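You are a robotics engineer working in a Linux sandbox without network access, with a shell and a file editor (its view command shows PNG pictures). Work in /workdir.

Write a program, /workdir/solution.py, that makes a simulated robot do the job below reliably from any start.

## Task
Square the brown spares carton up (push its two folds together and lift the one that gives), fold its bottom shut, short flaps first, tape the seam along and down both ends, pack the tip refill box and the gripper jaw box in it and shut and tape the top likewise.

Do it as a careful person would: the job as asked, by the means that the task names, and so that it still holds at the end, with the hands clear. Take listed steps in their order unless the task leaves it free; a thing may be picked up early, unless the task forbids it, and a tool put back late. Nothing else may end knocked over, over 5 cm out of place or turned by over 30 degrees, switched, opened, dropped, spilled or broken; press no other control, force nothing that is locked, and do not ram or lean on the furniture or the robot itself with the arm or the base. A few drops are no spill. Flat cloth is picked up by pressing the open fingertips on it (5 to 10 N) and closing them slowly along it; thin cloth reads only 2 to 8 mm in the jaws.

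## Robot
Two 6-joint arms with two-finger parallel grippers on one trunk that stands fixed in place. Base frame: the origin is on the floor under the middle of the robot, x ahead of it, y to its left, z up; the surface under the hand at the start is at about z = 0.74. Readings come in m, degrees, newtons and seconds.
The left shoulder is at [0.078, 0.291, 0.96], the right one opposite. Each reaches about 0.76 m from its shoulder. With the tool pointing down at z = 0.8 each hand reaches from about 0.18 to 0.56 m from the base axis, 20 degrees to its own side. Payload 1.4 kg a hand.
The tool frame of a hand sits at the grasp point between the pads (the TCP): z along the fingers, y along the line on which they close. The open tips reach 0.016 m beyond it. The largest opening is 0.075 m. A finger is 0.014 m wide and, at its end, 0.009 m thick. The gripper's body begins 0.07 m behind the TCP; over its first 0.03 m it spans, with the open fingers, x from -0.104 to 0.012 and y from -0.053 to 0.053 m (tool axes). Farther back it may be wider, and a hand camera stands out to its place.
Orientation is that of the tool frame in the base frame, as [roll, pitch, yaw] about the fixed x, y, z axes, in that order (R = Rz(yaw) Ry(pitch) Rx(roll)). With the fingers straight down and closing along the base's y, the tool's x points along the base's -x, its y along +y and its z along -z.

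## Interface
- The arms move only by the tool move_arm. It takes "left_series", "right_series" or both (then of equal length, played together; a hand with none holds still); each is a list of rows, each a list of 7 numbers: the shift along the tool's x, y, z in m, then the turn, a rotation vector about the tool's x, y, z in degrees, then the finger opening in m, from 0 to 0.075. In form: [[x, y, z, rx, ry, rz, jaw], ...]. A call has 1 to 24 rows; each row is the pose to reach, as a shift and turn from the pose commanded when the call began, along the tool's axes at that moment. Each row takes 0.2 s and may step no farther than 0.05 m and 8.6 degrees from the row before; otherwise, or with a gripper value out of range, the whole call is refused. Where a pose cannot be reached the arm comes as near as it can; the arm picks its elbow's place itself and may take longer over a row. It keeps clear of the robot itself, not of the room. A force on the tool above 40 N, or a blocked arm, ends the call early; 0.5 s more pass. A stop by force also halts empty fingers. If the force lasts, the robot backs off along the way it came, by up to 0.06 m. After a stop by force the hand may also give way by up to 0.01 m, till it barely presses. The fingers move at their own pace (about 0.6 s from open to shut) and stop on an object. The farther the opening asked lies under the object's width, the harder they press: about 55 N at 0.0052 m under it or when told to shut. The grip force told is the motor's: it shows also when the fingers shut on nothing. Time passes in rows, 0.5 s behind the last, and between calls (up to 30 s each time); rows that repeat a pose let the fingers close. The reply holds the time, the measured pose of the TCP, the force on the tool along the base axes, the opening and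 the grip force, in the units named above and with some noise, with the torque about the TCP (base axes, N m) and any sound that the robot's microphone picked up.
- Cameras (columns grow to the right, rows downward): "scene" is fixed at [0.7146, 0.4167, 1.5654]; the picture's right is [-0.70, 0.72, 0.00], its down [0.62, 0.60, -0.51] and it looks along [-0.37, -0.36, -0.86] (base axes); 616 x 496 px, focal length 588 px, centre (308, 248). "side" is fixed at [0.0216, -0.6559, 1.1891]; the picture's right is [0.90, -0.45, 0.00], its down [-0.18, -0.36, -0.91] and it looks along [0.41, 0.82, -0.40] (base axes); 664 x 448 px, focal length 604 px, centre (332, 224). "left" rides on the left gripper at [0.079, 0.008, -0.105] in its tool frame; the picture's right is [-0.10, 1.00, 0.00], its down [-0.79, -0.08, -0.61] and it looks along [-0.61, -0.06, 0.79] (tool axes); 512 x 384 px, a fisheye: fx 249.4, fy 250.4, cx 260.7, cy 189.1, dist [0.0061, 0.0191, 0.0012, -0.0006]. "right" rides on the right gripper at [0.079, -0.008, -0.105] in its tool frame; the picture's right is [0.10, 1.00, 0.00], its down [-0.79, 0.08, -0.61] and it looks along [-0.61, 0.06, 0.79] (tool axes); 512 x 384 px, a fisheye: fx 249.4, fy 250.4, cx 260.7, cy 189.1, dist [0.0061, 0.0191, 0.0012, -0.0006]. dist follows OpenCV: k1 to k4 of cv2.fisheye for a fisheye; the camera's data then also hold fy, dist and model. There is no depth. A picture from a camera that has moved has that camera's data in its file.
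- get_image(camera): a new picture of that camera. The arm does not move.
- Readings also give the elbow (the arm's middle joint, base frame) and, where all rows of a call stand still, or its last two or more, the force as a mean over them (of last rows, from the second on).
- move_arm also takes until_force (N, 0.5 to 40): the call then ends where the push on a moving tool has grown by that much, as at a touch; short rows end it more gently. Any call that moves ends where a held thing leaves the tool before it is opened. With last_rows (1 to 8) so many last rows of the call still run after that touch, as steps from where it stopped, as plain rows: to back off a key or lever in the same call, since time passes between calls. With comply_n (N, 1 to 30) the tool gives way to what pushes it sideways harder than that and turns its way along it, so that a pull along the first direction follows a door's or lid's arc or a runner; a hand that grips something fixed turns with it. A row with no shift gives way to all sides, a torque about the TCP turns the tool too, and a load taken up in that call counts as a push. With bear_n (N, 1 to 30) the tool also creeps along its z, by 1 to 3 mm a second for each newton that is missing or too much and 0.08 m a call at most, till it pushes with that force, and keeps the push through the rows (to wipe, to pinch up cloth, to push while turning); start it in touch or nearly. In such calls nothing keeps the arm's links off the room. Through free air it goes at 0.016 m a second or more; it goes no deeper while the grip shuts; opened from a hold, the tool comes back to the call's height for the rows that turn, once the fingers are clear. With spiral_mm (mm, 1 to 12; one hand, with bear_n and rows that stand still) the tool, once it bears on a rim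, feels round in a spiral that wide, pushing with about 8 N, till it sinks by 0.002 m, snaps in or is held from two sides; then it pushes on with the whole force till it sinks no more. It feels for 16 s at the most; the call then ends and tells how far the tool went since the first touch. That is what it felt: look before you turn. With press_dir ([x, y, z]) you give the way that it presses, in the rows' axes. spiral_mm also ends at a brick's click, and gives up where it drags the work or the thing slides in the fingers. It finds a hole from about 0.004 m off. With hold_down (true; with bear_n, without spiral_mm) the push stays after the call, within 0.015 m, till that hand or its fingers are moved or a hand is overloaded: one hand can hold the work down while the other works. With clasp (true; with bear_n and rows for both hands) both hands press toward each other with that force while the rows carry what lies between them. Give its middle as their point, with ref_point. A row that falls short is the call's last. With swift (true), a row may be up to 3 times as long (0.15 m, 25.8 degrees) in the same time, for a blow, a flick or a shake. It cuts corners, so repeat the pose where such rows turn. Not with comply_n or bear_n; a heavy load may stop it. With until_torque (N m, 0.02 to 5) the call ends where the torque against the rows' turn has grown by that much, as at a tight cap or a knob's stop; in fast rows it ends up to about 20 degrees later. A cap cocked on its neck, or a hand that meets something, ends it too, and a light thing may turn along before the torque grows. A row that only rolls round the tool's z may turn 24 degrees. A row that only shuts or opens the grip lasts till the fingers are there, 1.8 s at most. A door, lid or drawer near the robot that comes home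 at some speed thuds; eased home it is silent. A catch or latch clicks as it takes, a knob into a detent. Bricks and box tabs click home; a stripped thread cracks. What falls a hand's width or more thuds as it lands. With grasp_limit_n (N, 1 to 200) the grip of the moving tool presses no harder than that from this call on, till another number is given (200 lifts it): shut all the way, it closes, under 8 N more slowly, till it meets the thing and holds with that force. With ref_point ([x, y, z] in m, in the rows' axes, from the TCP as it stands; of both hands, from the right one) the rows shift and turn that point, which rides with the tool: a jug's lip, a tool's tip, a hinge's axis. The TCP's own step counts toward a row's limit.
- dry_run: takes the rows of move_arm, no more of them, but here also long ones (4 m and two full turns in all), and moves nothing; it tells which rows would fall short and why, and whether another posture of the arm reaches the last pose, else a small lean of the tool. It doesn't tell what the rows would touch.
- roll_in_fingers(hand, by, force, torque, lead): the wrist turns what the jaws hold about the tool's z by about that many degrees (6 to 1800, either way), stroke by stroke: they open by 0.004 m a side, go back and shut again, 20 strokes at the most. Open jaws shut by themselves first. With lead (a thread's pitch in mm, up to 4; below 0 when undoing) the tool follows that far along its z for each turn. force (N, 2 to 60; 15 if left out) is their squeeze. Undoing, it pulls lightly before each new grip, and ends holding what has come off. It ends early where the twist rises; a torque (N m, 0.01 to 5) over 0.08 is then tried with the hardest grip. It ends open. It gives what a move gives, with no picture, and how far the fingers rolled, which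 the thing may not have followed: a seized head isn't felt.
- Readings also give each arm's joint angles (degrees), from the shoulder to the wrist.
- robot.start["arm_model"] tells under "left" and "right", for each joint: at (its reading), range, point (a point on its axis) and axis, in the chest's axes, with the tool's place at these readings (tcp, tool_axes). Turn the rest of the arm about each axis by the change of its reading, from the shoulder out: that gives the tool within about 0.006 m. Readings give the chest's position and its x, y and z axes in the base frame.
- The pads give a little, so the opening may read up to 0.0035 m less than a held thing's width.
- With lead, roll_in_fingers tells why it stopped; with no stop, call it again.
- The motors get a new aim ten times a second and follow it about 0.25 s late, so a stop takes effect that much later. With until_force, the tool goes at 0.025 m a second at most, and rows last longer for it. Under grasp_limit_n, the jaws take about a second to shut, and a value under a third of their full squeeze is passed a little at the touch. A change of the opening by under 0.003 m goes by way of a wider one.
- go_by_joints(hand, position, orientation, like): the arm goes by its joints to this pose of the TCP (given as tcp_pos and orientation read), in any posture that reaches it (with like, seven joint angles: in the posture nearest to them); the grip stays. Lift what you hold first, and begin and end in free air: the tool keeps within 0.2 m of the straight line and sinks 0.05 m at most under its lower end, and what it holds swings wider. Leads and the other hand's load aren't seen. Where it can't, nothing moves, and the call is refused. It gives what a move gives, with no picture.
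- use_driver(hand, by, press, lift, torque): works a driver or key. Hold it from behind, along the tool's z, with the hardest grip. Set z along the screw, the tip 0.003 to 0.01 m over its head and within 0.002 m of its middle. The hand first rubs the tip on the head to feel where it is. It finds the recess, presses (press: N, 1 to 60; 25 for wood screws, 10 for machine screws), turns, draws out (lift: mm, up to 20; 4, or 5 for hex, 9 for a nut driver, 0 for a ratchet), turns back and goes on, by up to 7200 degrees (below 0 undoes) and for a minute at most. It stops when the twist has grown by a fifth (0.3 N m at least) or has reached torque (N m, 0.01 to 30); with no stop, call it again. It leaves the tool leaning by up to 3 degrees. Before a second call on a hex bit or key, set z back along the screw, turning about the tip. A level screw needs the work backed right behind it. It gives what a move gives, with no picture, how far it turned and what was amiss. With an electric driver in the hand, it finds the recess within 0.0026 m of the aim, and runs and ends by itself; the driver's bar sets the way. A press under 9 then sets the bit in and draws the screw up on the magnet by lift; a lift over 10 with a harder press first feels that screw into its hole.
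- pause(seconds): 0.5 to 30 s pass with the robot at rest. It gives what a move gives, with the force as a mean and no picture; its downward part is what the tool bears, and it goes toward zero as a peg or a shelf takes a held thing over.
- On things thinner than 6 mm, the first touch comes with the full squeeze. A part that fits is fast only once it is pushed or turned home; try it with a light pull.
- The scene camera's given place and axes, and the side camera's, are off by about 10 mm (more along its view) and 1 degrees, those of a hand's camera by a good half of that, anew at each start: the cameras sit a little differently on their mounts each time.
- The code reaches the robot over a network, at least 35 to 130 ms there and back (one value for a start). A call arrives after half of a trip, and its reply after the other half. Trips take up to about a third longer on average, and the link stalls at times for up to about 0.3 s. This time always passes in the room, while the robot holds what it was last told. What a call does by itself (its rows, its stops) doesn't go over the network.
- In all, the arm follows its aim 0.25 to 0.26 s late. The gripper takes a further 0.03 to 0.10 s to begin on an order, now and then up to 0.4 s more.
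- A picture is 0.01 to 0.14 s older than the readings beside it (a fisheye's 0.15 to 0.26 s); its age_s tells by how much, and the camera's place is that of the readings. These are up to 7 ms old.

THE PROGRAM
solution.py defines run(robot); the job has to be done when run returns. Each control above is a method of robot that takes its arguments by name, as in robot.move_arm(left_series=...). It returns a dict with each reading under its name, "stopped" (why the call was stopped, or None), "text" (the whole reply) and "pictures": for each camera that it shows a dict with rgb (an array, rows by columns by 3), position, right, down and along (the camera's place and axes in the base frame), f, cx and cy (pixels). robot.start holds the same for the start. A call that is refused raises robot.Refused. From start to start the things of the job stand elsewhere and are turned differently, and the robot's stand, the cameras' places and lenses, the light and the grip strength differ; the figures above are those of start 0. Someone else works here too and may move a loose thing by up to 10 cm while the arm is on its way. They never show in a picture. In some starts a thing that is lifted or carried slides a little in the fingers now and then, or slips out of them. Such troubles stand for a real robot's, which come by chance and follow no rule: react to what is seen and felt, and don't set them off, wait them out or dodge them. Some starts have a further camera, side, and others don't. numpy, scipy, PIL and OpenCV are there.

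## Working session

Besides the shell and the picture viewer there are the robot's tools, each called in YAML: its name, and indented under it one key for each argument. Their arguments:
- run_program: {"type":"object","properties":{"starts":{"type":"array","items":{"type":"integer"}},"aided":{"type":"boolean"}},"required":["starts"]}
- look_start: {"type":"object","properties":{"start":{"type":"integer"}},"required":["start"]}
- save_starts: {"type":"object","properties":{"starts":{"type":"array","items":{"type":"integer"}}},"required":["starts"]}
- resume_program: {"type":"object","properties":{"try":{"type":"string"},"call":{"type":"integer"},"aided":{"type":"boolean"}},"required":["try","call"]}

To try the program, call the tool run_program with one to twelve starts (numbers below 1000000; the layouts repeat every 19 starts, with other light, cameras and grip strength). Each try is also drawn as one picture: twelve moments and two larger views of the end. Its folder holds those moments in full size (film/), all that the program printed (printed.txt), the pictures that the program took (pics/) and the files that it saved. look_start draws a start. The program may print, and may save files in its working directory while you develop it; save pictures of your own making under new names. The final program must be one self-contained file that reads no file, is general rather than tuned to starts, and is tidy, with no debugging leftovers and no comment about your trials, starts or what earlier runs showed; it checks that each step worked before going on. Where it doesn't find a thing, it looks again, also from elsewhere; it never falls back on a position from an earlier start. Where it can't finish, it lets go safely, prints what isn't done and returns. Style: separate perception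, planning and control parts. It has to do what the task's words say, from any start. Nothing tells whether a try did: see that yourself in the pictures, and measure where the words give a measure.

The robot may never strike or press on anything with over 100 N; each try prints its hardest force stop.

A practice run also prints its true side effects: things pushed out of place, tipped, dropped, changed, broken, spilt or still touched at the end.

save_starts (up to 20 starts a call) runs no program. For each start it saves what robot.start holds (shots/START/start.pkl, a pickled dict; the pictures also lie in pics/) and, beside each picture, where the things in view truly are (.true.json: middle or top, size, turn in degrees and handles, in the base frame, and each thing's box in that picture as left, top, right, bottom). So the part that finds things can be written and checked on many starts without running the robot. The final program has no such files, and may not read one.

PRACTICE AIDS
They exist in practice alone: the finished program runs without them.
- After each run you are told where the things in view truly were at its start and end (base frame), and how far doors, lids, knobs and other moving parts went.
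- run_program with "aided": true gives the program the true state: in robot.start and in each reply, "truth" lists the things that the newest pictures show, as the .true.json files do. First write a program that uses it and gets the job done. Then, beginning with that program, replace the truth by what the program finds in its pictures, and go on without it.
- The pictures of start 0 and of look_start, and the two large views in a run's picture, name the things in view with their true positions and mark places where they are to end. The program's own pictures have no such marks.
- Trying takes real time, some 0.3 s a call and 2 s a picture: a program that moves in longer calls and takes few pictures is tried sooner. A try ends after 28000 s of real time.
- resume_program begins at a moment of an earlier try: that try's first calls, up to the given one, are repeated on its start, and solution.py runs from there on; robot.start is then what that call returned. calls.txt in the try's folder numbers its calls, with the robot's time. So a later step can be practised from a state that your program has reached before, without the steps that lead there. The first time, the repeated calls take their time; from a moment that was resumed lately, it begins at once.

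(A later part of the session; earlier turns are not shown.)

```bash
cd /workdir; cat s/d_planning.py
```

```text
# ======================================================================================================
# Planning
# ======================================================================================================

WORK_AREA = np.array([(0.2, -0.28), (0.6, -0.335), (0.6, 0.325), (0.2, 0.29)])    # the hands sweep it low
PARKING = ((0.22, 0.7), (-0.65, 0.55))      # where things may be set aside
UNSEEN = [(block(0.4, 1.0, 0.58), pose(p=[0.73, 0, TABLE])), (block(0.9, 2.0, 0.14), pose(p=[0.6, 0, TABLE]))]
FLAT_PLACE = level([0.368, 0.06, TABLE], -90)
FOLDING_PLACE = level([0.355, 0, TABLE], -90)
TAPING_PLACES = [level([x, y, TABLE], yaw) for x, y, yaw in ((0.42, -0.035, -33), (0.41, -0.035, -34), (0.405, -0.035, -37))]
RELAXED = np.array([0, 10, 110, 30, 90, 0.0])
SIGHT_LINE = rot(Y, 20)                     # turns the line that a hand's camera sees best along onto the tool's z
CAMERA = np.array([0.079, 0, -0.105])
# Where a hand's camera may stand as seen from what it looks at: the distance, and pairs of an azimuth,
# counted toward the hand's side, and an elevation.
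OUTER_BEARINGS = 0.42, ((180, 62), (150, 55), (180, 50), (150, 42), (-150, 50), (125, 55))
INNER_BEARINGS = 0.42, ((105, 45), (130, 45), (80, 42), (150, 55), (105, 30), (130, 30), (150, 35))
CLOSE_BEARINGS = 0.27, ((92, 30), (100, 30), (100, 40), (105, 33), (110, 28))


class Aim:
    """A tool pose (None: stay), the force to exert there at a point in tool axes, and the jaws' opening."""

    def __init__(self, T=None, force=NONE, jaw=None, at=0.012 * Z):
        self.T, self.force, self.jaw, self.at = T, np.asarray(force, float), jaw, at


# ------------------------------------------------------------------------------------------ free ways

class Space:
    """The boxes that an arm has to keep off."""

    def __init__(self, solids):
        solids = [*solids, *ROBOT_STAND, TABLE_TOP]
        self.R = np.array([T[:3, :3] for _, T in solids])
        self.p = np.array([T[:3, 3] for _, T in solids])
        self.half = np.array([solid.half for solid, _ in solids])

    def gaps(self, spheres):
        """For each box, how far the nearest of the spheres is from it."""
        beyond = abs((spheres[None, :, :3] - self.p[:, None]) @ self.R) - self.half[:, None]
        return (length(np.maximum(beyond, 0)) + np.minimum(beyond.max(axis=2), 0) - spheres[:, 3]).min(axis=1)


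def gap_between(these, those):
    """How far the spheres of two arms are apart, beyond what the robot itself keeps between them."""
    return (length(these[:, None, :3] - those[None, :, :3]) - these[:, 3:] - those[:, 3]).min() - 0.035


def route(arm, other, goal, space, chance, clearance=0.025):
    """A way by the joints to a pose. Gives how much clearance it lacks at its worst, and its poses."""
    kinematics, obstacle = arm.kinematics, other.spheres(other.q_aim, whole=True)

    def room(q):
        spheres = arm.spheres(q)
        return np.r_[space.gaps(spheres), gap_between(spheres, obstacle)]

    start, end = arm.q_aim, kinematics.solve(goal, arm.q_aim)[0]
    room_at_start, room_at_end = room(start), room(end)

    def lack(way, limit):
        worst = 0.0
        for a, b in zip(way, way[1:]):
            for q in np.linspace(a, b, int(abs(b - a).max() / 4) + 2)[1:]:
                near_ends = np.minimum(room_at_start + 0.001 * abs(q - start).max(),
                                       room_at_end + 0.001 * abs(q - end).max())
                worst = max(worst, (np.minimum(clearance, near_ends - 0.004) - room(q)).max())
                if worst >= limit:
                    return worst
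        return worst

    best = lack([start, end], 1), []
    for attempt in range(120):
        if best[0] <= 0:
            break
        vias = []
        for share in ([0.5], [0.15, 0.85])[attempt % 2]:
            T = kinematics.forward(start + (end - start) * np.clip(share + 0.2 * chance.normal(), 0, 1))
            detour = (0.04 * SIDE[arm.name] * Y + 0.1 * Z + 0.06 * chance.normal(size=3)) * min(1, 0.25 + attempt / 40)
            via = kinematics.inverse(shifted(T, detour), start + (end - start) * share, 12)[0]
            vias.append(np.clip(via, kinematics.low + 8, kinematics.high - 8))
        best = min(best, (lack([start, *vias, end], best[0]), vias), key=lambda tried: tried[0])
    return max(best[0], clearance - room_at_end[-1]), [kinematics.forward(q) for q in best[1]] + [goal]


def comfort(arm, poses, space=None, jaw=0.0):
    """A measure in degrees of how easily an arm takes some poses in turn; below 0 it can't."""
    q, worst = RELAXED, np.inf
    for k, T in enumerate(poses):
        q, miss = arm.kinematics.inverse(T, q, 25) if k else arm.kinematics.solve(T, q)
        worst = min(worst, arm.kinematics.ease(q, miss))
        if space and worst > 0:
            worst = min(worst, 2000 * space.gaps(arm.kinematics.spheres(q, jaw)[:-UPPER_ARM]).min())
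    return worst


# ------------------------------------------------------------------------------------------ viewpoints

def gaze(target, azimuth, elevation, distance, roll):
    """The tool pose from which the hand's camera looks at a point."""
    away = rot(Z, azimuth) @ rot(Y, -elevation) @ X
    R = axes(-away, -Z) @ rot(Z, roll) @ SIGHT_LINE
    return pose(R, target + distance * away - R @ CAMERA)


def viewpoints(arm, target, space, other_arm, scene_camera, bearings=None):
    """Poses from which a hand sees a point; first those in which the arm leaves the scene camera's view free."""
    marks = target + np.array(list(product((-0.1, 0, 0.1), (-0.13, 0, 0.13), (-0.03, 0.05))))
    distance, directions = bearings or (OUTER_BEARINGS if target[1] * SIDE[arm.name] > 0.15 else INNER_BEARINGS)
    found = []
    for azimuth, elevation in directions:
        for roll in (0, 45, -45, 90):
            T = gaze(target, azimuth * SIDE[arm.name], elevation, distance, roll * SIDE[arm.name])
            q, miss = arm.kinematics.inverse(T, RELAXED, 20)
            spheres = arm.kinematics.spheres(q, JAW_OPEN)
            room = min(space.gaps(spheres[:-UPPER_ARM]).min(), gap_between(spheres, other_arm))
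            if arm.kinematics.ease(q, miss) > 8 and room > 0.04:
                hidden = nearest_sphere(spheres * [1, 1, 1, 1.4], scene_camera, unit(marks - scene_camera))
                found.append(((hidden < length(marks - scene_camera)).mean() + 0.03 * len(found), T))
                break
    return [T for _, T in sorted(found, key=lambda view: view[0])]


def at_rest(hand):
    return Aim(slanted([0.3, 0.3 * SIDE[hand], 1.0], Y * SIDE[hand], 10))


def calibration_poses(arm, other, target, space, count=9):
    """Poses from which a hand sees the flat carton, with its joints as differently bent as can be."""
    chance, side, postures = np.random.default_rng(1), SIDE[arm.name], []
    obstacle = other.spheres(other.q_aim, whole=True)
    for _ in range(250):
        azimuth, elevation, distance, roll = chance.uniform((50, 35, 0.27, -110), (200, 88, 0.38, 110))
        q, miss = arm.kinematics.inverse(gaze(target, azimuth * side, elevation, distance, roll), RELAXED, 12)
        spheres = arm.kinematics.spheres(q, JAW_OPEN)
        if (arm.kinematics.ease(q, miss) > 10 and space.gaps(spheres[:-UPPER_ARM]).min() > 0.025
                and gap_between(spheres, obstacle) > 0.045):
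            postures.append(q)
    chosen = [arm.q_aim]
    for _ in range(min(count, len(postures))):
        chosen.append(max(postures, key=lambda q: length((q - chosen) * [1.5, 1.5, 1.5, 1, 1, 0.6]).min()))
    tour = [chosen.pop(0)]
    while chosen:
        tour.append(chosen.pop(int(abs(chosen - tour[-1]).max(axis=1).argmin())))
    return [arm.kinematics.forward(q) for q in tour[1:]]


# ------------------------------------------------------------------------------------------ grasps

def fingertips(point, z, x, reach=0.010):
    """The tool pose that puts the spot this far beyond the TCP on a point."""
    R = axes(z, x)
    return pose(R, np.asarray(point) - reach * R[:, 2])


def slanted(point, out, tilt):
    """Fingertips on a point, with the hand leaning toward out and its camera outermost."""
    return fingertips(point, -unit(out) * sin(tilt) - Z * cos(tilt), unit(out))


def gun_grasp(tilt=12, turn=0, along=0.0):
    """The tool's pose in the gun's axes: on the handle close behind the roll, leaning back from it."""
    R = axes(-Z * cos(tilt) - HANDLE_WAY * sin(tilt), -HANDLE_WAY) @ rot(Z, turn)
    return pose(R, HANDLE + (along - 0.041) * HANDLE_WAY - 0.001 * Z)


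def box_grasp(box, pitch, along=0.0, roll=0):
    """The tool's pose in a box's axes: across it at its top, with the hand's camera toward the box's +x."""
    return pose(rot(X, roll) @ rot(Y, pitch) @ np.diag([1, -1, -1]), [along, 0, box.size[2] / 2 - 0.002])


def turned_round(box):
    return box.at(box.T @ level(NONE, 180))


def grasp_comfort(arm, thing, grasp, space):
    T = thing.T @ grasp
    return comfort(arm, [shifted(T, 0.06 * Z), T], space, min(thing.grip.width + 0.028, JAW_OPEN))


def best_grasp(arm, choices, space):
    """Of some triples of a cost, a thing and a grasp, the best; it is given with its comfort in place of the cost."""
    rated = [(grasp_comfort(arm, thing, grasp, space), cost, thing, grasp) for cost, thing, grasp in choices]
    ease, _, thing, grasp = max(rated, key=lambda choice: (choice[0] > 3, min(choice[0], 20) - choice[1]))
    return ease, thing, grasp


def packing_grasps(box, hand, place):
    """The grasps with which a hand fits in the carton while the box is at this place along it."""
    return [(0.3 * pitch, candidate, box_grasp(box, pitch, 0.003 - 0.0017 * pitch + SIDE[hand] * place))
            for candidate, pitch in product((box, turned_round(box)), (0, 10, 20))]


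def moving_grasps(thing):
    """The grasps with which a thing can be set elsewhere."""
    if not isinstance(thing, Box):
        return [(cost, thing, gun_grasp(*way)) for cost, way in enumerate(
            ((12, 0, 0), (30, 0, 0), (0, 0, 0.01), (12, 180, 0.015), (30, 180, 0.01)))]
    return [(0.05 * abs(pitch) + 100 * along + 0.4 * abs(roll), box, box_grasp(thing, pitch, along, roll))
            for box, pitch, along, roll in product((thing, turned_round(thing)), (-20, 0, 20, 40), (0, 0.03), (0, 15, -15))]


def footprint(*things):
    return cv2.convexHull(np.float32(np.vstack([thing.corners()[:, :2] for thing in things])))[:, 0]


def clearance(these, those):
    """About how far two convex polygons are apart; below 0 they overlap."""
    gaps = []
    for a, b in ((these, those), (those, these)):
        sides = unit(np.roll(a, -1, axis=0) - a)
        normals = np.c_[sides[:, 1], -sides[:, 0]]
        gaps.append(((b @ normals.T).min(axis=0) - (a @ normals.T).max(axis=0)).max())
    return max(gaps)


def parking_places(thing, taken, turns):
    """The thing at free places of the table, clear of the polygons taken; the nearest come first."""
    (near, far), (right, left) = PARKING
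    steps = product(np.arange(-0.3, 0.31, 0.02), np.arange(-0.36, 0.37, 0.02), turns)
    for x, y, turn in sorted(steps, key=lambda step: np.hypot(*step[:2]) + 0.0005 * abs(step[2])):
        moved = thing.nudged({'x': x, 'y': y, 'yaw': turn})
        shape = footprint(moved)
        if ((shape > (near, right)) & (shape < (far, left))).all() and all(
                clearance(shape, polygon) > gap for polygon, gap in taken):
            yield moved


# ------------------------------------------------------------------------------------------ the carton

def edge_on(footing, hand, along, height, tilt, across=0.0):
    """Shut fingers that lean out along the lying carton, with their inner edge at a place of its footing."""
    inward = SIDE[hand] * X
    middle = np.array([along, across, height]) - FINGER_THICK * (inward * cos(tilt) + Z * sin(tilt))
    return footing @ fingertips(middle, inward * sin(tilt) - Z * cos(tilt), -Y, FINGER_END)


def dragging(footing, height, press=0, across=0.0):
    """Both hands on the flat carton."""
    return [Aim(edge_on(footing, hand, along, height, 15, across), -press * Z, 0)
            for hand, along in zip(HANDS, (-0.03, 0.17))]


def rolling(carton, goal, forward):
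    """Plans a quarter roll away from the robot, with the carton clasped by its short walls.

    The hands take it near its middle, forward of it by so much. Gives a function that tells the hands' aims
    for an angle, a height over the table, a gap to the walls and a squeeze, and the carton as it ends.
    """
    middle = np.mean([T[:3, 3] for _, T in carton.solids()], axis=0)
    start = level(middle, yaw_of(carton.T)) @ pose(p=-forward * Y)
    corners, held = apply(inv(start), carton.corners()), inv(start) @ carton.T
    end = goal @ pose(p=-held[2, 3] * Y)

    def aims(angle, height, gap=0.0, squeeze=0):
        frame = between(start, end, angle / 90)
        frame[2, 3] = TABLE + 0.002 + height - (corners @ rot(X, -angle).T)[:, 2].min()
        frame = frame @ pose(rot(X, 52 - angle))
        return [Aim(frame @ slanted(-side * X * (0.116 + gap), -side * X, 49) @ pose(rot(Z, -145 * side)),
                    side * squeeze * frame[:3, 0], 0) for side in SIDE.values()]

    return aims, carton.at(end @ pose(rot(X, -90)) @ held)


def can_roll(arms, carton):
    """Whether the hands can take the lying carton for a roll, with some room left to the robot's stand."""
    aims = rolling(carton, FOLDING_PLACE, 0.01)[0](0, 0.01, 0.01)
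    return all(comfort(arms[hand], [aim.T, shifted(aim.T, -0.017 * X)], Space([])) > 3 for hand, aim in zip(HANDS, aims))


def carrying(arms, carton, goal):
    """Plans to clasp the carton high on two walls and set it down at a goal.

    Gives a function that tells the hands' aims for a share of the way, a height, a gap and a squeeze.
    """
    start = carton.rim()
    end = shifted(goal, (start[2, 3] - TABLE) * Z)
    axis = 0 if abs(wrapped(yaw_of(start) + 90)) < 45 else 1
    space = Space(carton.solids())

    def aim(hand, style, share, height=0.0, gap=0.0, squeeze=0):
        frame = between(start, end, share)
        out = frame[:3, axis] * np.sign(start[1, axis]) * SIDE[hand]
        point = frame[:3, 3] + out * ((LONG, WIDE)[axis] / 2 + 0.011 + gap) + Z * (height - 0.018)
        return Aim(slanted(point, rot(Z, style[0]) @ out, 48) @ pose(rot(Z, style[1])), -squeeze * out, 0)

    def ease(hand, style):
        return min(comfort(arms[hand], [aim(hand, style, share, 0.02, 0.02).T for share in (0, 1)]) - 15,
                   comfort(arms[hand], [aim(hand, style, 0, 0, 0.006).T], space))

    styles = list(product((-50, -35, -20, 0, 20, 35, 50), (-135, -90, -45, 45, 90, 135, 180)))
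    best = {hand: max(styles, key=lambda style: ease(hand, style)) for hand in HANDS}
    return lambda *place, **more: [aim(hand, best[hand], *place, **more) for hand in HANDS]


def flap_axes(inward, angle):
    """The direction along a flap at this angle, and that out of its outer face."""
    return Z * cos(angle) + inward * sin(angle), Z * sin(angle) - inward * cos(angle)


def on_short_flap(rim, hand, angle, push=0, gap=0.0):
    """Shut fingers on the outside of the short flap on a hand's side."""
    inward = SIDE[hand] * X
    along, out = flap_axes(inward, angle)
    point = -inward * LONG / 2 - Z * BOARD + along * (0.058 - 0.00004 * angle) + out * (BOARD + 0.005 + gap)
    tilt = np.interp(angle, (-30, 0, 90, 150), (60, 55, 40, 20))
    return Aim(rim @ slanted(point, -inward, tilt), -push * rim[:3, :3] @ out, 0)


def in_short_flap(rim, hand, angle, push=0, gap=0.0, height=0.0):
    """Shut fingers on the inside of the short flap on a hand's side, which is bent out by this angle."""
    inward = SIDE[hand] * X
    along, out = flap_axes(inward, -angle)
    point = -inward * (LONG / 2 - (FINGER_THICK + gap) * cos(angle)) + along * 0.055
    point = point + Z * (0.004 * sin(angle) - BOARD + height)
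    return Aim(rim @ fingertips(point, -Z, -Y, 0.012), push * rim[:3, :3] @ out, 0)


def on_long_flap(rim, wall, angle, push=0, gap=0.0, radius=0.052):
    """Shut fingers on the outside of a long flap: the right hand's on the front one, the left hand's on the back one."""
    inward, place, lean, tilt, thick = {'front': (Y, -0.055, -Y, 57, 0.006),
                                        'back': (-Y, -0.03, 0.9 * Y - X, 50, 0.006 + 0.004 * cos(angle))}[wall]
    along, out = flap_axes(inward, angle)
    point = X * place - inward * WIDE / 2 + along * radius + out * (BOARD + thick + gap)
    return Aim(rim @ slanted(point, lean, tilt), -push * rim[:3, :3] @ out, 0)


def astride_back_flap(rim, across, height, jaw, pull=0):
    """The left hand with a finger on either side of the back flap; the inner one keeps the short flap down."""
    return Aim(rim @ slanted([-0.06, across, height], -X, 50), -pull * rim[:3, 1], jaw)


def against_front_wall(rim, gap, push=0):
    return Aim(rim @ slanted([-0.03, -0.08 - gap, -0.012], -Y, 57), push * rim[:3, 1], 0)


def pinching(rim, hand, height, jaw, wall=90):
    """The left hand round the upright back flap, or the right hand round the front flap."""
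    side = SIDE[hand]
    point = side * np.array([WIDE / 2 * cos(wall) - 0.04, WIDE / 2 * sin(wall) + BOARD / 2, 0]) + Z * (0.048 + height)
    return Aim(rim @ slanted(point, -side * X, 35), jaw=jaw)


def on_both_flaps(rim, angle, press=0, height=0.0):
    """The left hand with a finger on either long flap."""
    along, out = flap_axes(-Y, angle)
    finger = Y * WIDE / 2 + 0.047 * along + out * [0, 0.008, 0.009]
    return Aim(rim @ slanted([-0.06, 0, finger[2] + height], -X, 25), -press * Z, 2 * finger[1] - FINGER_THICK)


def beside_seam(rim, along, across, height=0.0, press=0):
    """The left hand on the shut back flap, with its elbow out of the tape gun's way."""
    point = [along, across, BOARD + 0.008 + height]
    return Aim(rim @ fingertips(point, 0.33 * X - 0.53 * Y - Z, rot(Z, 108) @ -X, 0.012), -press * Z, 0)


def gun_on_seam(rim, along, height, lean):
    """The gun with its roller over the seam, leading toward the left wall; its handle leans that way."""
    return rim @ pose(rot(Y, -lean) @ np.column_stack([X, Z, -Y]), [along, 0, BOARD + height])


def taping_place(leaflets):
    """The first of some handy places at which the gun keeps clear of the leaflet, or else the clearest."""
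    def gap(place):
        spheres = placed_spheres(gun_on_seam(shifted(place, 0.105 * Z), 0.135, -0.05, -8), GUN_SPHERES)
        return Space(solids_of(leaflets)).gaps(spheres)[:-len(ROBOT_STAND) - 1].min(initial=0.02)

    return max(TAPING_PLACES, key=gap)


def beside_box(carton, hand, across, height, tilt, pitch=0):
    """Shut fingers in the carton, with their tips this high over its floor."""
    R = rot(X, -tilt) @ rot(Z, 180 * (hand == 'left')) @ rot(Y, pitch) @ np.diag([1, -1, -1])
    return Aim(floor_of(carton) @ pose(R, [0, across, height]) @ pose(p=-FINGER_END * Z), jaw=0)


def floor_of(carton):
    return level([*carton.T[:2, 3], TABLE + 0.0085], yaw_of(carton.T))


def in_carton(carton, box, hand, along, across, height, tilt, pitch):
    """The pose of a box this high over the floor of the carton."""
    rise = box.size[2] / 2 * cos(tilt) + box.size[1] / 2 * abs(sin(tilt)) + height
    return floor_of(carton) @ pose(rot(X, -tilt) @ rot(Z, 180 * (hand == 'left')) @ rot(Y, pitch), [along, across, rise])
```

```bash
cd /workdir; cat s/b_models.py
```

```text
# ======================================================================================================
# Models
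# ======================================================================================================

TABLE = 0.74
HANDS = ('left', 'right')
SIDE = {'left': 1, 'right': -1}
OTHER = {'left': 'right', 'right': 'left'}
JOINTS = [0, 1, 3, 4, 5, 6]                 # the third of the seven readings is no joint
JAW_OPEN = 0.075
FINGER_END = 0.016                          # how far the fingers reach beyond the TCP
FINGER_THICK = 0.009
UPPER_ARM = 6                               # how many spheres stand for the upper arm

PALM_SPHERES = np.array(
    [(x, y, -0.07, 0.011) for x in np.linspace(-0.085, 0.002, 5) for y in np.linspace(-0.043, 0.043, 5)]
    + [(-0.044, 0, z, 0.031) for z in (-0.105, -0.13, -0.155, -0.18)]
    + [(-0.083, 0, -0.09, 0.016), (0.05, 0, -0.115, 0.008), (0.03, 0, -0.117, 0.008), (0.01, 0, -0.12, 0.008),
       (0.083, 0, -0.11, 0.021)])
FINGER_SPHERES = np.array([(x, 0, z, 0.005) for x, z in (
    (0.002, 0.011), (-0.002, 0.011), (0.003, -0.005), (0.004, -0.02), (0.005, -0.035), (0.006, -0.05),
    (-0.013, -0.002), (-0.027, -0.016), (-0.043, -0.03), (-0.062, -0.043), (-0.085, -0.053),
    (-0.02, -0.035), (-0.04, -0.05))])


def placed_spheres(T, spheres):
    return np.c_[apply(T, spheres[:, :3]), spheres[:, 3]]


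class Kinematics:
    """One arm's chain of six joints, in the base frame."""

    def __init__(self, model, chest):
        self.at = np.array(model['at'])[JOINTS]
        self.low, self.high = np.array(model['range'])[JOINTS].T
        self.points = np.array(model['point'])[JOINTS] + chest
        self.axes = unit(np.array(model['axis'])[JOINTS])
        self.skews = np.array([skew(axis) for axis in self.axes])
        tool_axes = np.array(model['tool_axes'])
        self.tool = pose(axes(tool_axes[2], tool_axes[0]), np.array(model['tcp']) + chest)

    def chain(self, q):
        """The tool's pose, and a point on the axis of each joint with that axis."""
        turn = (q - self.at)[:, None, None]
        turns = np.eye(3) + sin(turn) * self.skews + (1 - cos(turn)) * self.skews @ self.skews
        R, p, points, directions = np.eye(3), NONE, [], []
        for point, axis, r in zip(self.points, self.axes, turns):
            points.append(R @ point + p)
            directions.append(R @ axis)
            R = R @ r
            p = points[-1] - R @ point
        return pose(R, p) @ self.tool, np.array(points), np.array(directions)

    def forward(self, q):
        return self.chain(q)[0]

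    def jacobian(self, q):
        T, points, directions = self.chain(q)
        return T, np.vstack([np.cross(directions, T[:3, 3] - points).T, directions.T])

    def inverse(self, goal, q, steps=60):
        """The joint angles near q that come nearest to a pose, and by how much they miss it."""
        q = np.array(q, float)
        for _ in range(steps):
            T, J = self.jacobian(q)
            error = np.r_[goal[:3, 3] - T[:3, 3], 0.2 * rotvec(goal[:3, :3] @ T[:3, :3].T)]
            if length(error) < 1e-4:
                break
            J[3:] *= 0.2
            step = np.degrees(np.linalg.solve(J.T @ J + 1e-4 * np.eye(6), J.T @ error))
            q, before = np.clip(q + step * min(1, 20 / abs(step).max()), self.low, self.high), q
            if abs(q - before).max() < 1e-3:
                break
        return q, length(error)

    def ease(self, q, miss=0.0):
        """How many degrees a posture is from the joints' limits and from a stretched elbow."""
        return min((q - self.low).min(), (self.high - q).min(), q[2] - 20) - 1000 * miss

    def solve(self, goal, q):
        """As inverse, but from other postures too where the one near q falls short."""
        tries = []
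        for seed in [q] + [[20, 10, 110, 30, 90, roll] for roll in (0, 80, -80)]:
            tries.append(self.inverse(goal, seed, 30))
            if tries[-1][1] < 1e-3:
                break
        return min(tries, key=lambda tried: tried[1])

    def spheres(self, q, jaw):
        """Spheres that fill the fingers, the palm, the wrist, the forearm and, last, the upper arm."""
        T, P, A = self.chain(q)
        out = np.array([0, jaw / 2 + 0.005, 0, 0])
        hand = np.vstack([FINGER_SPHERES + out, FINGER_SPHERES - out, PALM_SPHERES])
        links = [(*(P[4] + A[4] * t), r) for t, r in ((0, 0.032), (0.03, 0.032), (-0.07, 0.022))]
        links += [(*(P[3] + A[3] * t), 0.034) for t in (-0.01, 0.01)]
        links += [(*((P[3] + P[4] - A[4] * 0.04) / 2), 0.033)]
        links += [(*(P[3] + (P[2] - P[3]) * t), 0.036) for t in np.linspace(0.15, 1, 7)]
        links += [(*P[2], 0.06)] + [(*(P[1] + (P[2] - P[1]) * t), 0.045) for t in np.linspace(0.8, 0, UPPER_ARM - 1)]
        return np.vstack([placed_spheres(T, hand), links])


class Solid:
    """A convex prism of one colour: a counterclockwise polygon in x and y, drawn out along z."""

    def __init__(self, outline, half_height, colour):
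        outline = np.array(outline, float)
        n = len(outline)
        sides = unit(np.roll(outline, -1, axis=0) - outline)
        self.colour = colour
        self.corners = np.vstack([np.c_[outline, np.full(n, z)] for z in (-half_height, half_height)])
        self.half = abs(self.corners).max(axis=0)
        self.normals = np.vstack([np.c_[sides[:, 1], -sides[:, 0], np.zeros(n)], -Z, Z])
        self.offsets = (self.corners @ self.normals.T).max(axis=0)
        marks = []
        for i in range(n):
            j = (i + 1) % n
            for a, b, faces in ((i, j, (i, n)), (i + n, j + n, (i, n + 1)), (j, j + n, (i, j))):
                edge = self.corners[b] - self.corners[a]
                count = int(round(length(edge) / 0.008))
                marks += [(self.corners[a] + edge * (k + 0.5) / count, unit(edge), faces) for k in range(count)]
        self.marks, self.mark_directions, self.mark_faces = map(np.array, zip(*marks))

    def entry(self, T, origin, rays):
        """How far each ray goes before it meets this solid at pose T."""
        normals = self.normals @ T[:3, :3].T
        room = self.offsets - normals @ (origin - T[:3, 3])
        rate = rays @ normals.T + 1e-12
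        enter = np.where(rate < 0, room / rate, 0).max(axis=1)
        leave = np.where(rate > 0, room / rate, np.inf).min(axis=1)
        return np.where(enter < leave, enter, np.inf)


@lru_cache(maxsize=None)
def block(x, y, z, colour=None):
    return Solid([(x / 2, y / 2), (-x / 2, y / 2), (-x / 2, -y / 2), (x / 2, -y / 2)], z / 2, colour)


def disc(radius, height, colour=None):
    return Solid([(radius * cos(a), radius * sin(a)) for a in range(0, 360, 15)], height / 2, colour)


ROBOT_STAND = [(block(0.326, 0.88, 0.116), pose(p=[0, 0, 0.8])), (block(0.06, 0.06, 0.8), pose(p=[-0.035, 0, 1.2])),
               (block(0.13, 0.13, 0.16), pose(p=[0.07, 0.3, 0.93])),
               (block(0.13, 0.13, 0.16), pose(p=[0.07, -0.3, 0.93]))]
TABLE_TOP = (block(0.9, 2.0, 0.2), pose(p=[0.6, 0, TABLE - 0.1]))
ON_TABLE = {'x': 0.03, 'y': 0.03, 'yaw': 15}                 # the ways in which a thing may be off, and how far
IN_FINGERS = {'x': 0.012, 'y': 0.0015, 'z': 0.007, 'roll': 1, 'pitch': 3, 'yaw': 1}    # in the tool's axes


# How a thing is held: its width between the fingers, the grip's force, its weight and where that acts, and its bulk.
Grip = namedtuple('Grip', 'width force weight balance spheres')


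class Thing:
    """Something made of solids, with a pose T and the angles of its hinges."""
    period = 360                            # the turn about the vertical after which it looks the same

    def __init__(self, name, parts, T=np.eye(4), grip=None):
        self.name, self.T, self.grip, self.angles, self.resting = name, T, grip, {}, True
        self._parts = parts

    def parts(self):
        return self._parts

    def freedoms(self):
        return ON_TABLE

    def solids(self):
        return [(solid, self.T @ T) for solid, T in self.parts()]

    def corners(self):
        return np.vstack([apply(T, solid.corners) for solid, T in self.solids()])

    def at(self, T=None, resting=None, angles=()):
        """A copy at another pose or with other angles; one that rests is set down on the table."""
        other = copy.copy(self)
        other.T = self.T if T is None else T
        other.resting = self.resting if resting is None else resting
        other.angles = {**self.angles, **dict(angles)}
        if other.resting:
            other.T = shifted(other.T, Z * (TABLE - other.corners()[:, 2].min()))
        return other

    def moved(self, place):
        """A copy that stands as before, but at another level frame."""
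        return self.at(place @ inv(level(self.T[:3, 3], yaw_of(self.T))) @ self.T)

    def fallen(self):
        """The ways in which it may lie after a fall from where it is."""
        return [self.at(level(self.T[:3, 3], yaw_of(self.T)), resting=True)]

    def nudged(self, steps):
        """A copy that is shifted and turned along the base's axes, and bent, by the named steps."""
        step = twist(np.array([steps.get(name, 0.0) for name in IN_FINGERS]))
        angles = {name: angle + steps[name] for name, angle in self.angles.items() if name in steps}
        return self.at(pose(step[:3, :3] @ self.T[:3, :3], self.T[:3, 3] + step[:3, 3]), angles=angles)


def solids_of(things):
    return [solid for thing in things for solid in thing.solids()]


LONG, WIDE, BOARD, FLAP, SLOT = 0.21, 0.14, 0.0039, 0.0712, 0.003
WALLS = ('front', 'right', 'back', 'left')
HINGE = {'front': 0.0507, 'back': 0.0507, 'left': 0.0468, 'right': 0.0468}
ENDS = {'upper': 1, 'lower': -1}
FACING = {'front': 'back', 'back': 'front', 'left': 'left', 'right': 'right', 'upper': 'lower', 'lower': 'upper'}
LYING = pose(rot(X, 90))


class Carton(Thing):
    """Axes: x along the long walls to the right wall, y from the front to the back wall, z to the upper end.

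    The angle 'wall' lies between the front and the left wall. A flap's angle is 0 in line with its wall
    and 90 when shut. The flat carton lies on its front wall, with the upper end toward the robot.
    """

    def __init__(self):
        super().__init__('carton', None, level(NONE, -90) @ LYING)
        self.angles = {'wall': 2.0, **{flap: 0.0 for flap in product(ENDS, WALLS)}}

    def parts(self):
        across = X * cos(self.angles['wall']) + Y * sin(self.angles['wall'])
        walls = {'front': (-across * WIDE / 2, X, -Y, LONG), 'back': (across * WIDE / 2, X, Y, LONG),
                 'left': (-X * LONG / 2, across, skew(Z) @ across, WIDE),
                 'right': (X * LONG / 2, across, -skew(Z) @ across, WIDE)}
        parts = []
        for name, (middle, along, out, width) in walls.items():
            parts.append((block(width, 2 * HINGE[name], BOARD, 'card'),
                          pose(axes(out, along), middle + out * BOARD / 2)))
            for end, sign in ENDS.items():
                fold = self.angles[end, name]
                reach = sign * Z * cos(fold) - out * sin(fold)
                face = out * cos(fold) + sign * Z * sin(fold)
                centre = middle + sign * Z * HINGE[name] + reach * FLAP / 2 + face * BOARD / 2
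                parts.append((block(width - 2 * SLOT, FLAP, BOARD, 'card'), pose(axes(face, along), centre)))
        return parts

    def freedoms(self):
        if self.angles['wall'] < 5:
            return ON_TABLE
        if abs(self.T[2, 2]) < 0.5:
            return {**ON_TABLE, 'wall': 8}
        end = 'upper' if self.T[2, 2] > 0 else 'lower'
        return {**ON_TABLE, 'wall': 4, **{(end, name): 8 for name in WALLS if self.angles[end, name] < 75}}

    def flap(self, name):
        return self.angles['upper', name]

    def laid(self, footing, wall):
        """A copy that lies on a footing with its walls at this angle."""
        return self.at(footing @ pose(p=X * cos(wall) * WIDE / 2) @ LYING, angles={'wall': wall})

    def folded(self, **flaps):
        """A copy with the named upper flaps at other angles."""
        return self.at(angles={('upper', name): angle for name, angle in flaps.items()})

    def renamed(self):
        """The same carton with upper and lower, and front and back, exchanged."""
        angles = {(FACING[end], FACING[name]): self.angles[end, name] for end, name in product(ENDS, WALLS)}
        return self.at(self.T @ pose(rot(X, 180)), angles={'wall': 180 - self.angles['wall'], **angles})

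    def footing(self):
        """Of a lying carton: a level frame on the table under the middle of the front wall."""
        middle = self.T[:3, 3] - self.T[:3, 0] * cos(self.angles['wall']) * WIDE / 2
        return level([*middle[:2], TABLE], yaw_of(self.T))

    def rim(self):
        """Of a standing carton: a level frame on its axis at the height of the upper long hinges."""
        return level(self.T[:3, 3] + Z * HINGE['front'], yaw_of(self.T))


class Box(Thing):
    period = 180

    def __init__(self, name, size, colour):
        spheres = np.array([(x, 0, 0, 0.03) for x in np.linspace(-1, 1, 4) * (size[0] / 2 - 0.015)])
        super().__init__(name, [(block(*size, colour), np.eye(4))], grip=Grip(size[1], 25, 1.0, NONE, spheres))
        self.size, self.colour = np.array(size), colour

    def fallen(self):
        flat, = super().fallen()
        return [flat, Box(self.name, self.size[[0, 2, 1]], self.colour).at(flat.T)]


ROLLER = 0.0125                             # radius of the tape gun's roller
HANDLE, HANDLE_WAY = np.array([0.001, 0.2325, -0.002]), unit([-0.132, 0.991, 0])
GUN_SPHERES = np.array(
    [(0, 0, z, 0.013) for z in (-0.018, 0, 0.018)] + [(0.024, 0.014, z, 0.006) for z in (-0.022, 0, 0.022)]
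    + [(0.044 + 0.036 * cos(a), 0.113 + 0.036 * sin(a), z, 0.018) for a in range(0, 360, 45) for z in (-0.011, 0.011)]
    + [(0.007, y, z, 0.014) for y in (0.03, 0.06) for z in (-0.016, 0.016)]
    + [(0, y, 0, 0.018) for y in np.linspace(0.17, 0.28, 6)])


def tape_gun():
    """Axes: the origin in the roller, x to the side where the tape trails, y to the handle, z along the roller."""
    return Thing('tape gun', [
        (disc(0.054, 0.0495, 'tape'), pose(p=[0.044, 0.113, 0])),
        (disc(0.037, 0.002, 'blue'), pose(p=[0.044, 0.113, 0.026])),
        (block(0.131, 0.0195, 0.0285, 'blue'), pose(axes(Z, HANDLE_WAY), HANDLE)),
        (block(0.044, 0.06, 0.058), pose(p=[0.008, 0.016, 0])),
        (block(0.03, 0.03, 0.048), pose(p=[0.02, 0.06, 0]))],
        grip=Grip(0.022, 200, 4.3, np.array([0.035, 0.125, 0]), GUN_SPHERES))


def leaflet():
    """A printed sheet that leans back on its stand. Axes: x along its foot, y to its back."""
    return Thing('leaflet', [(block(0.42, 0.306, 0.002, 'paper'), pose(rot(X, 60), [0, -0.02, 0.1325])),
                             (block(0.40, 0.08, 0.18), pose(p=[0, 0.055, 0.09]))], level(NONE, -90))
```

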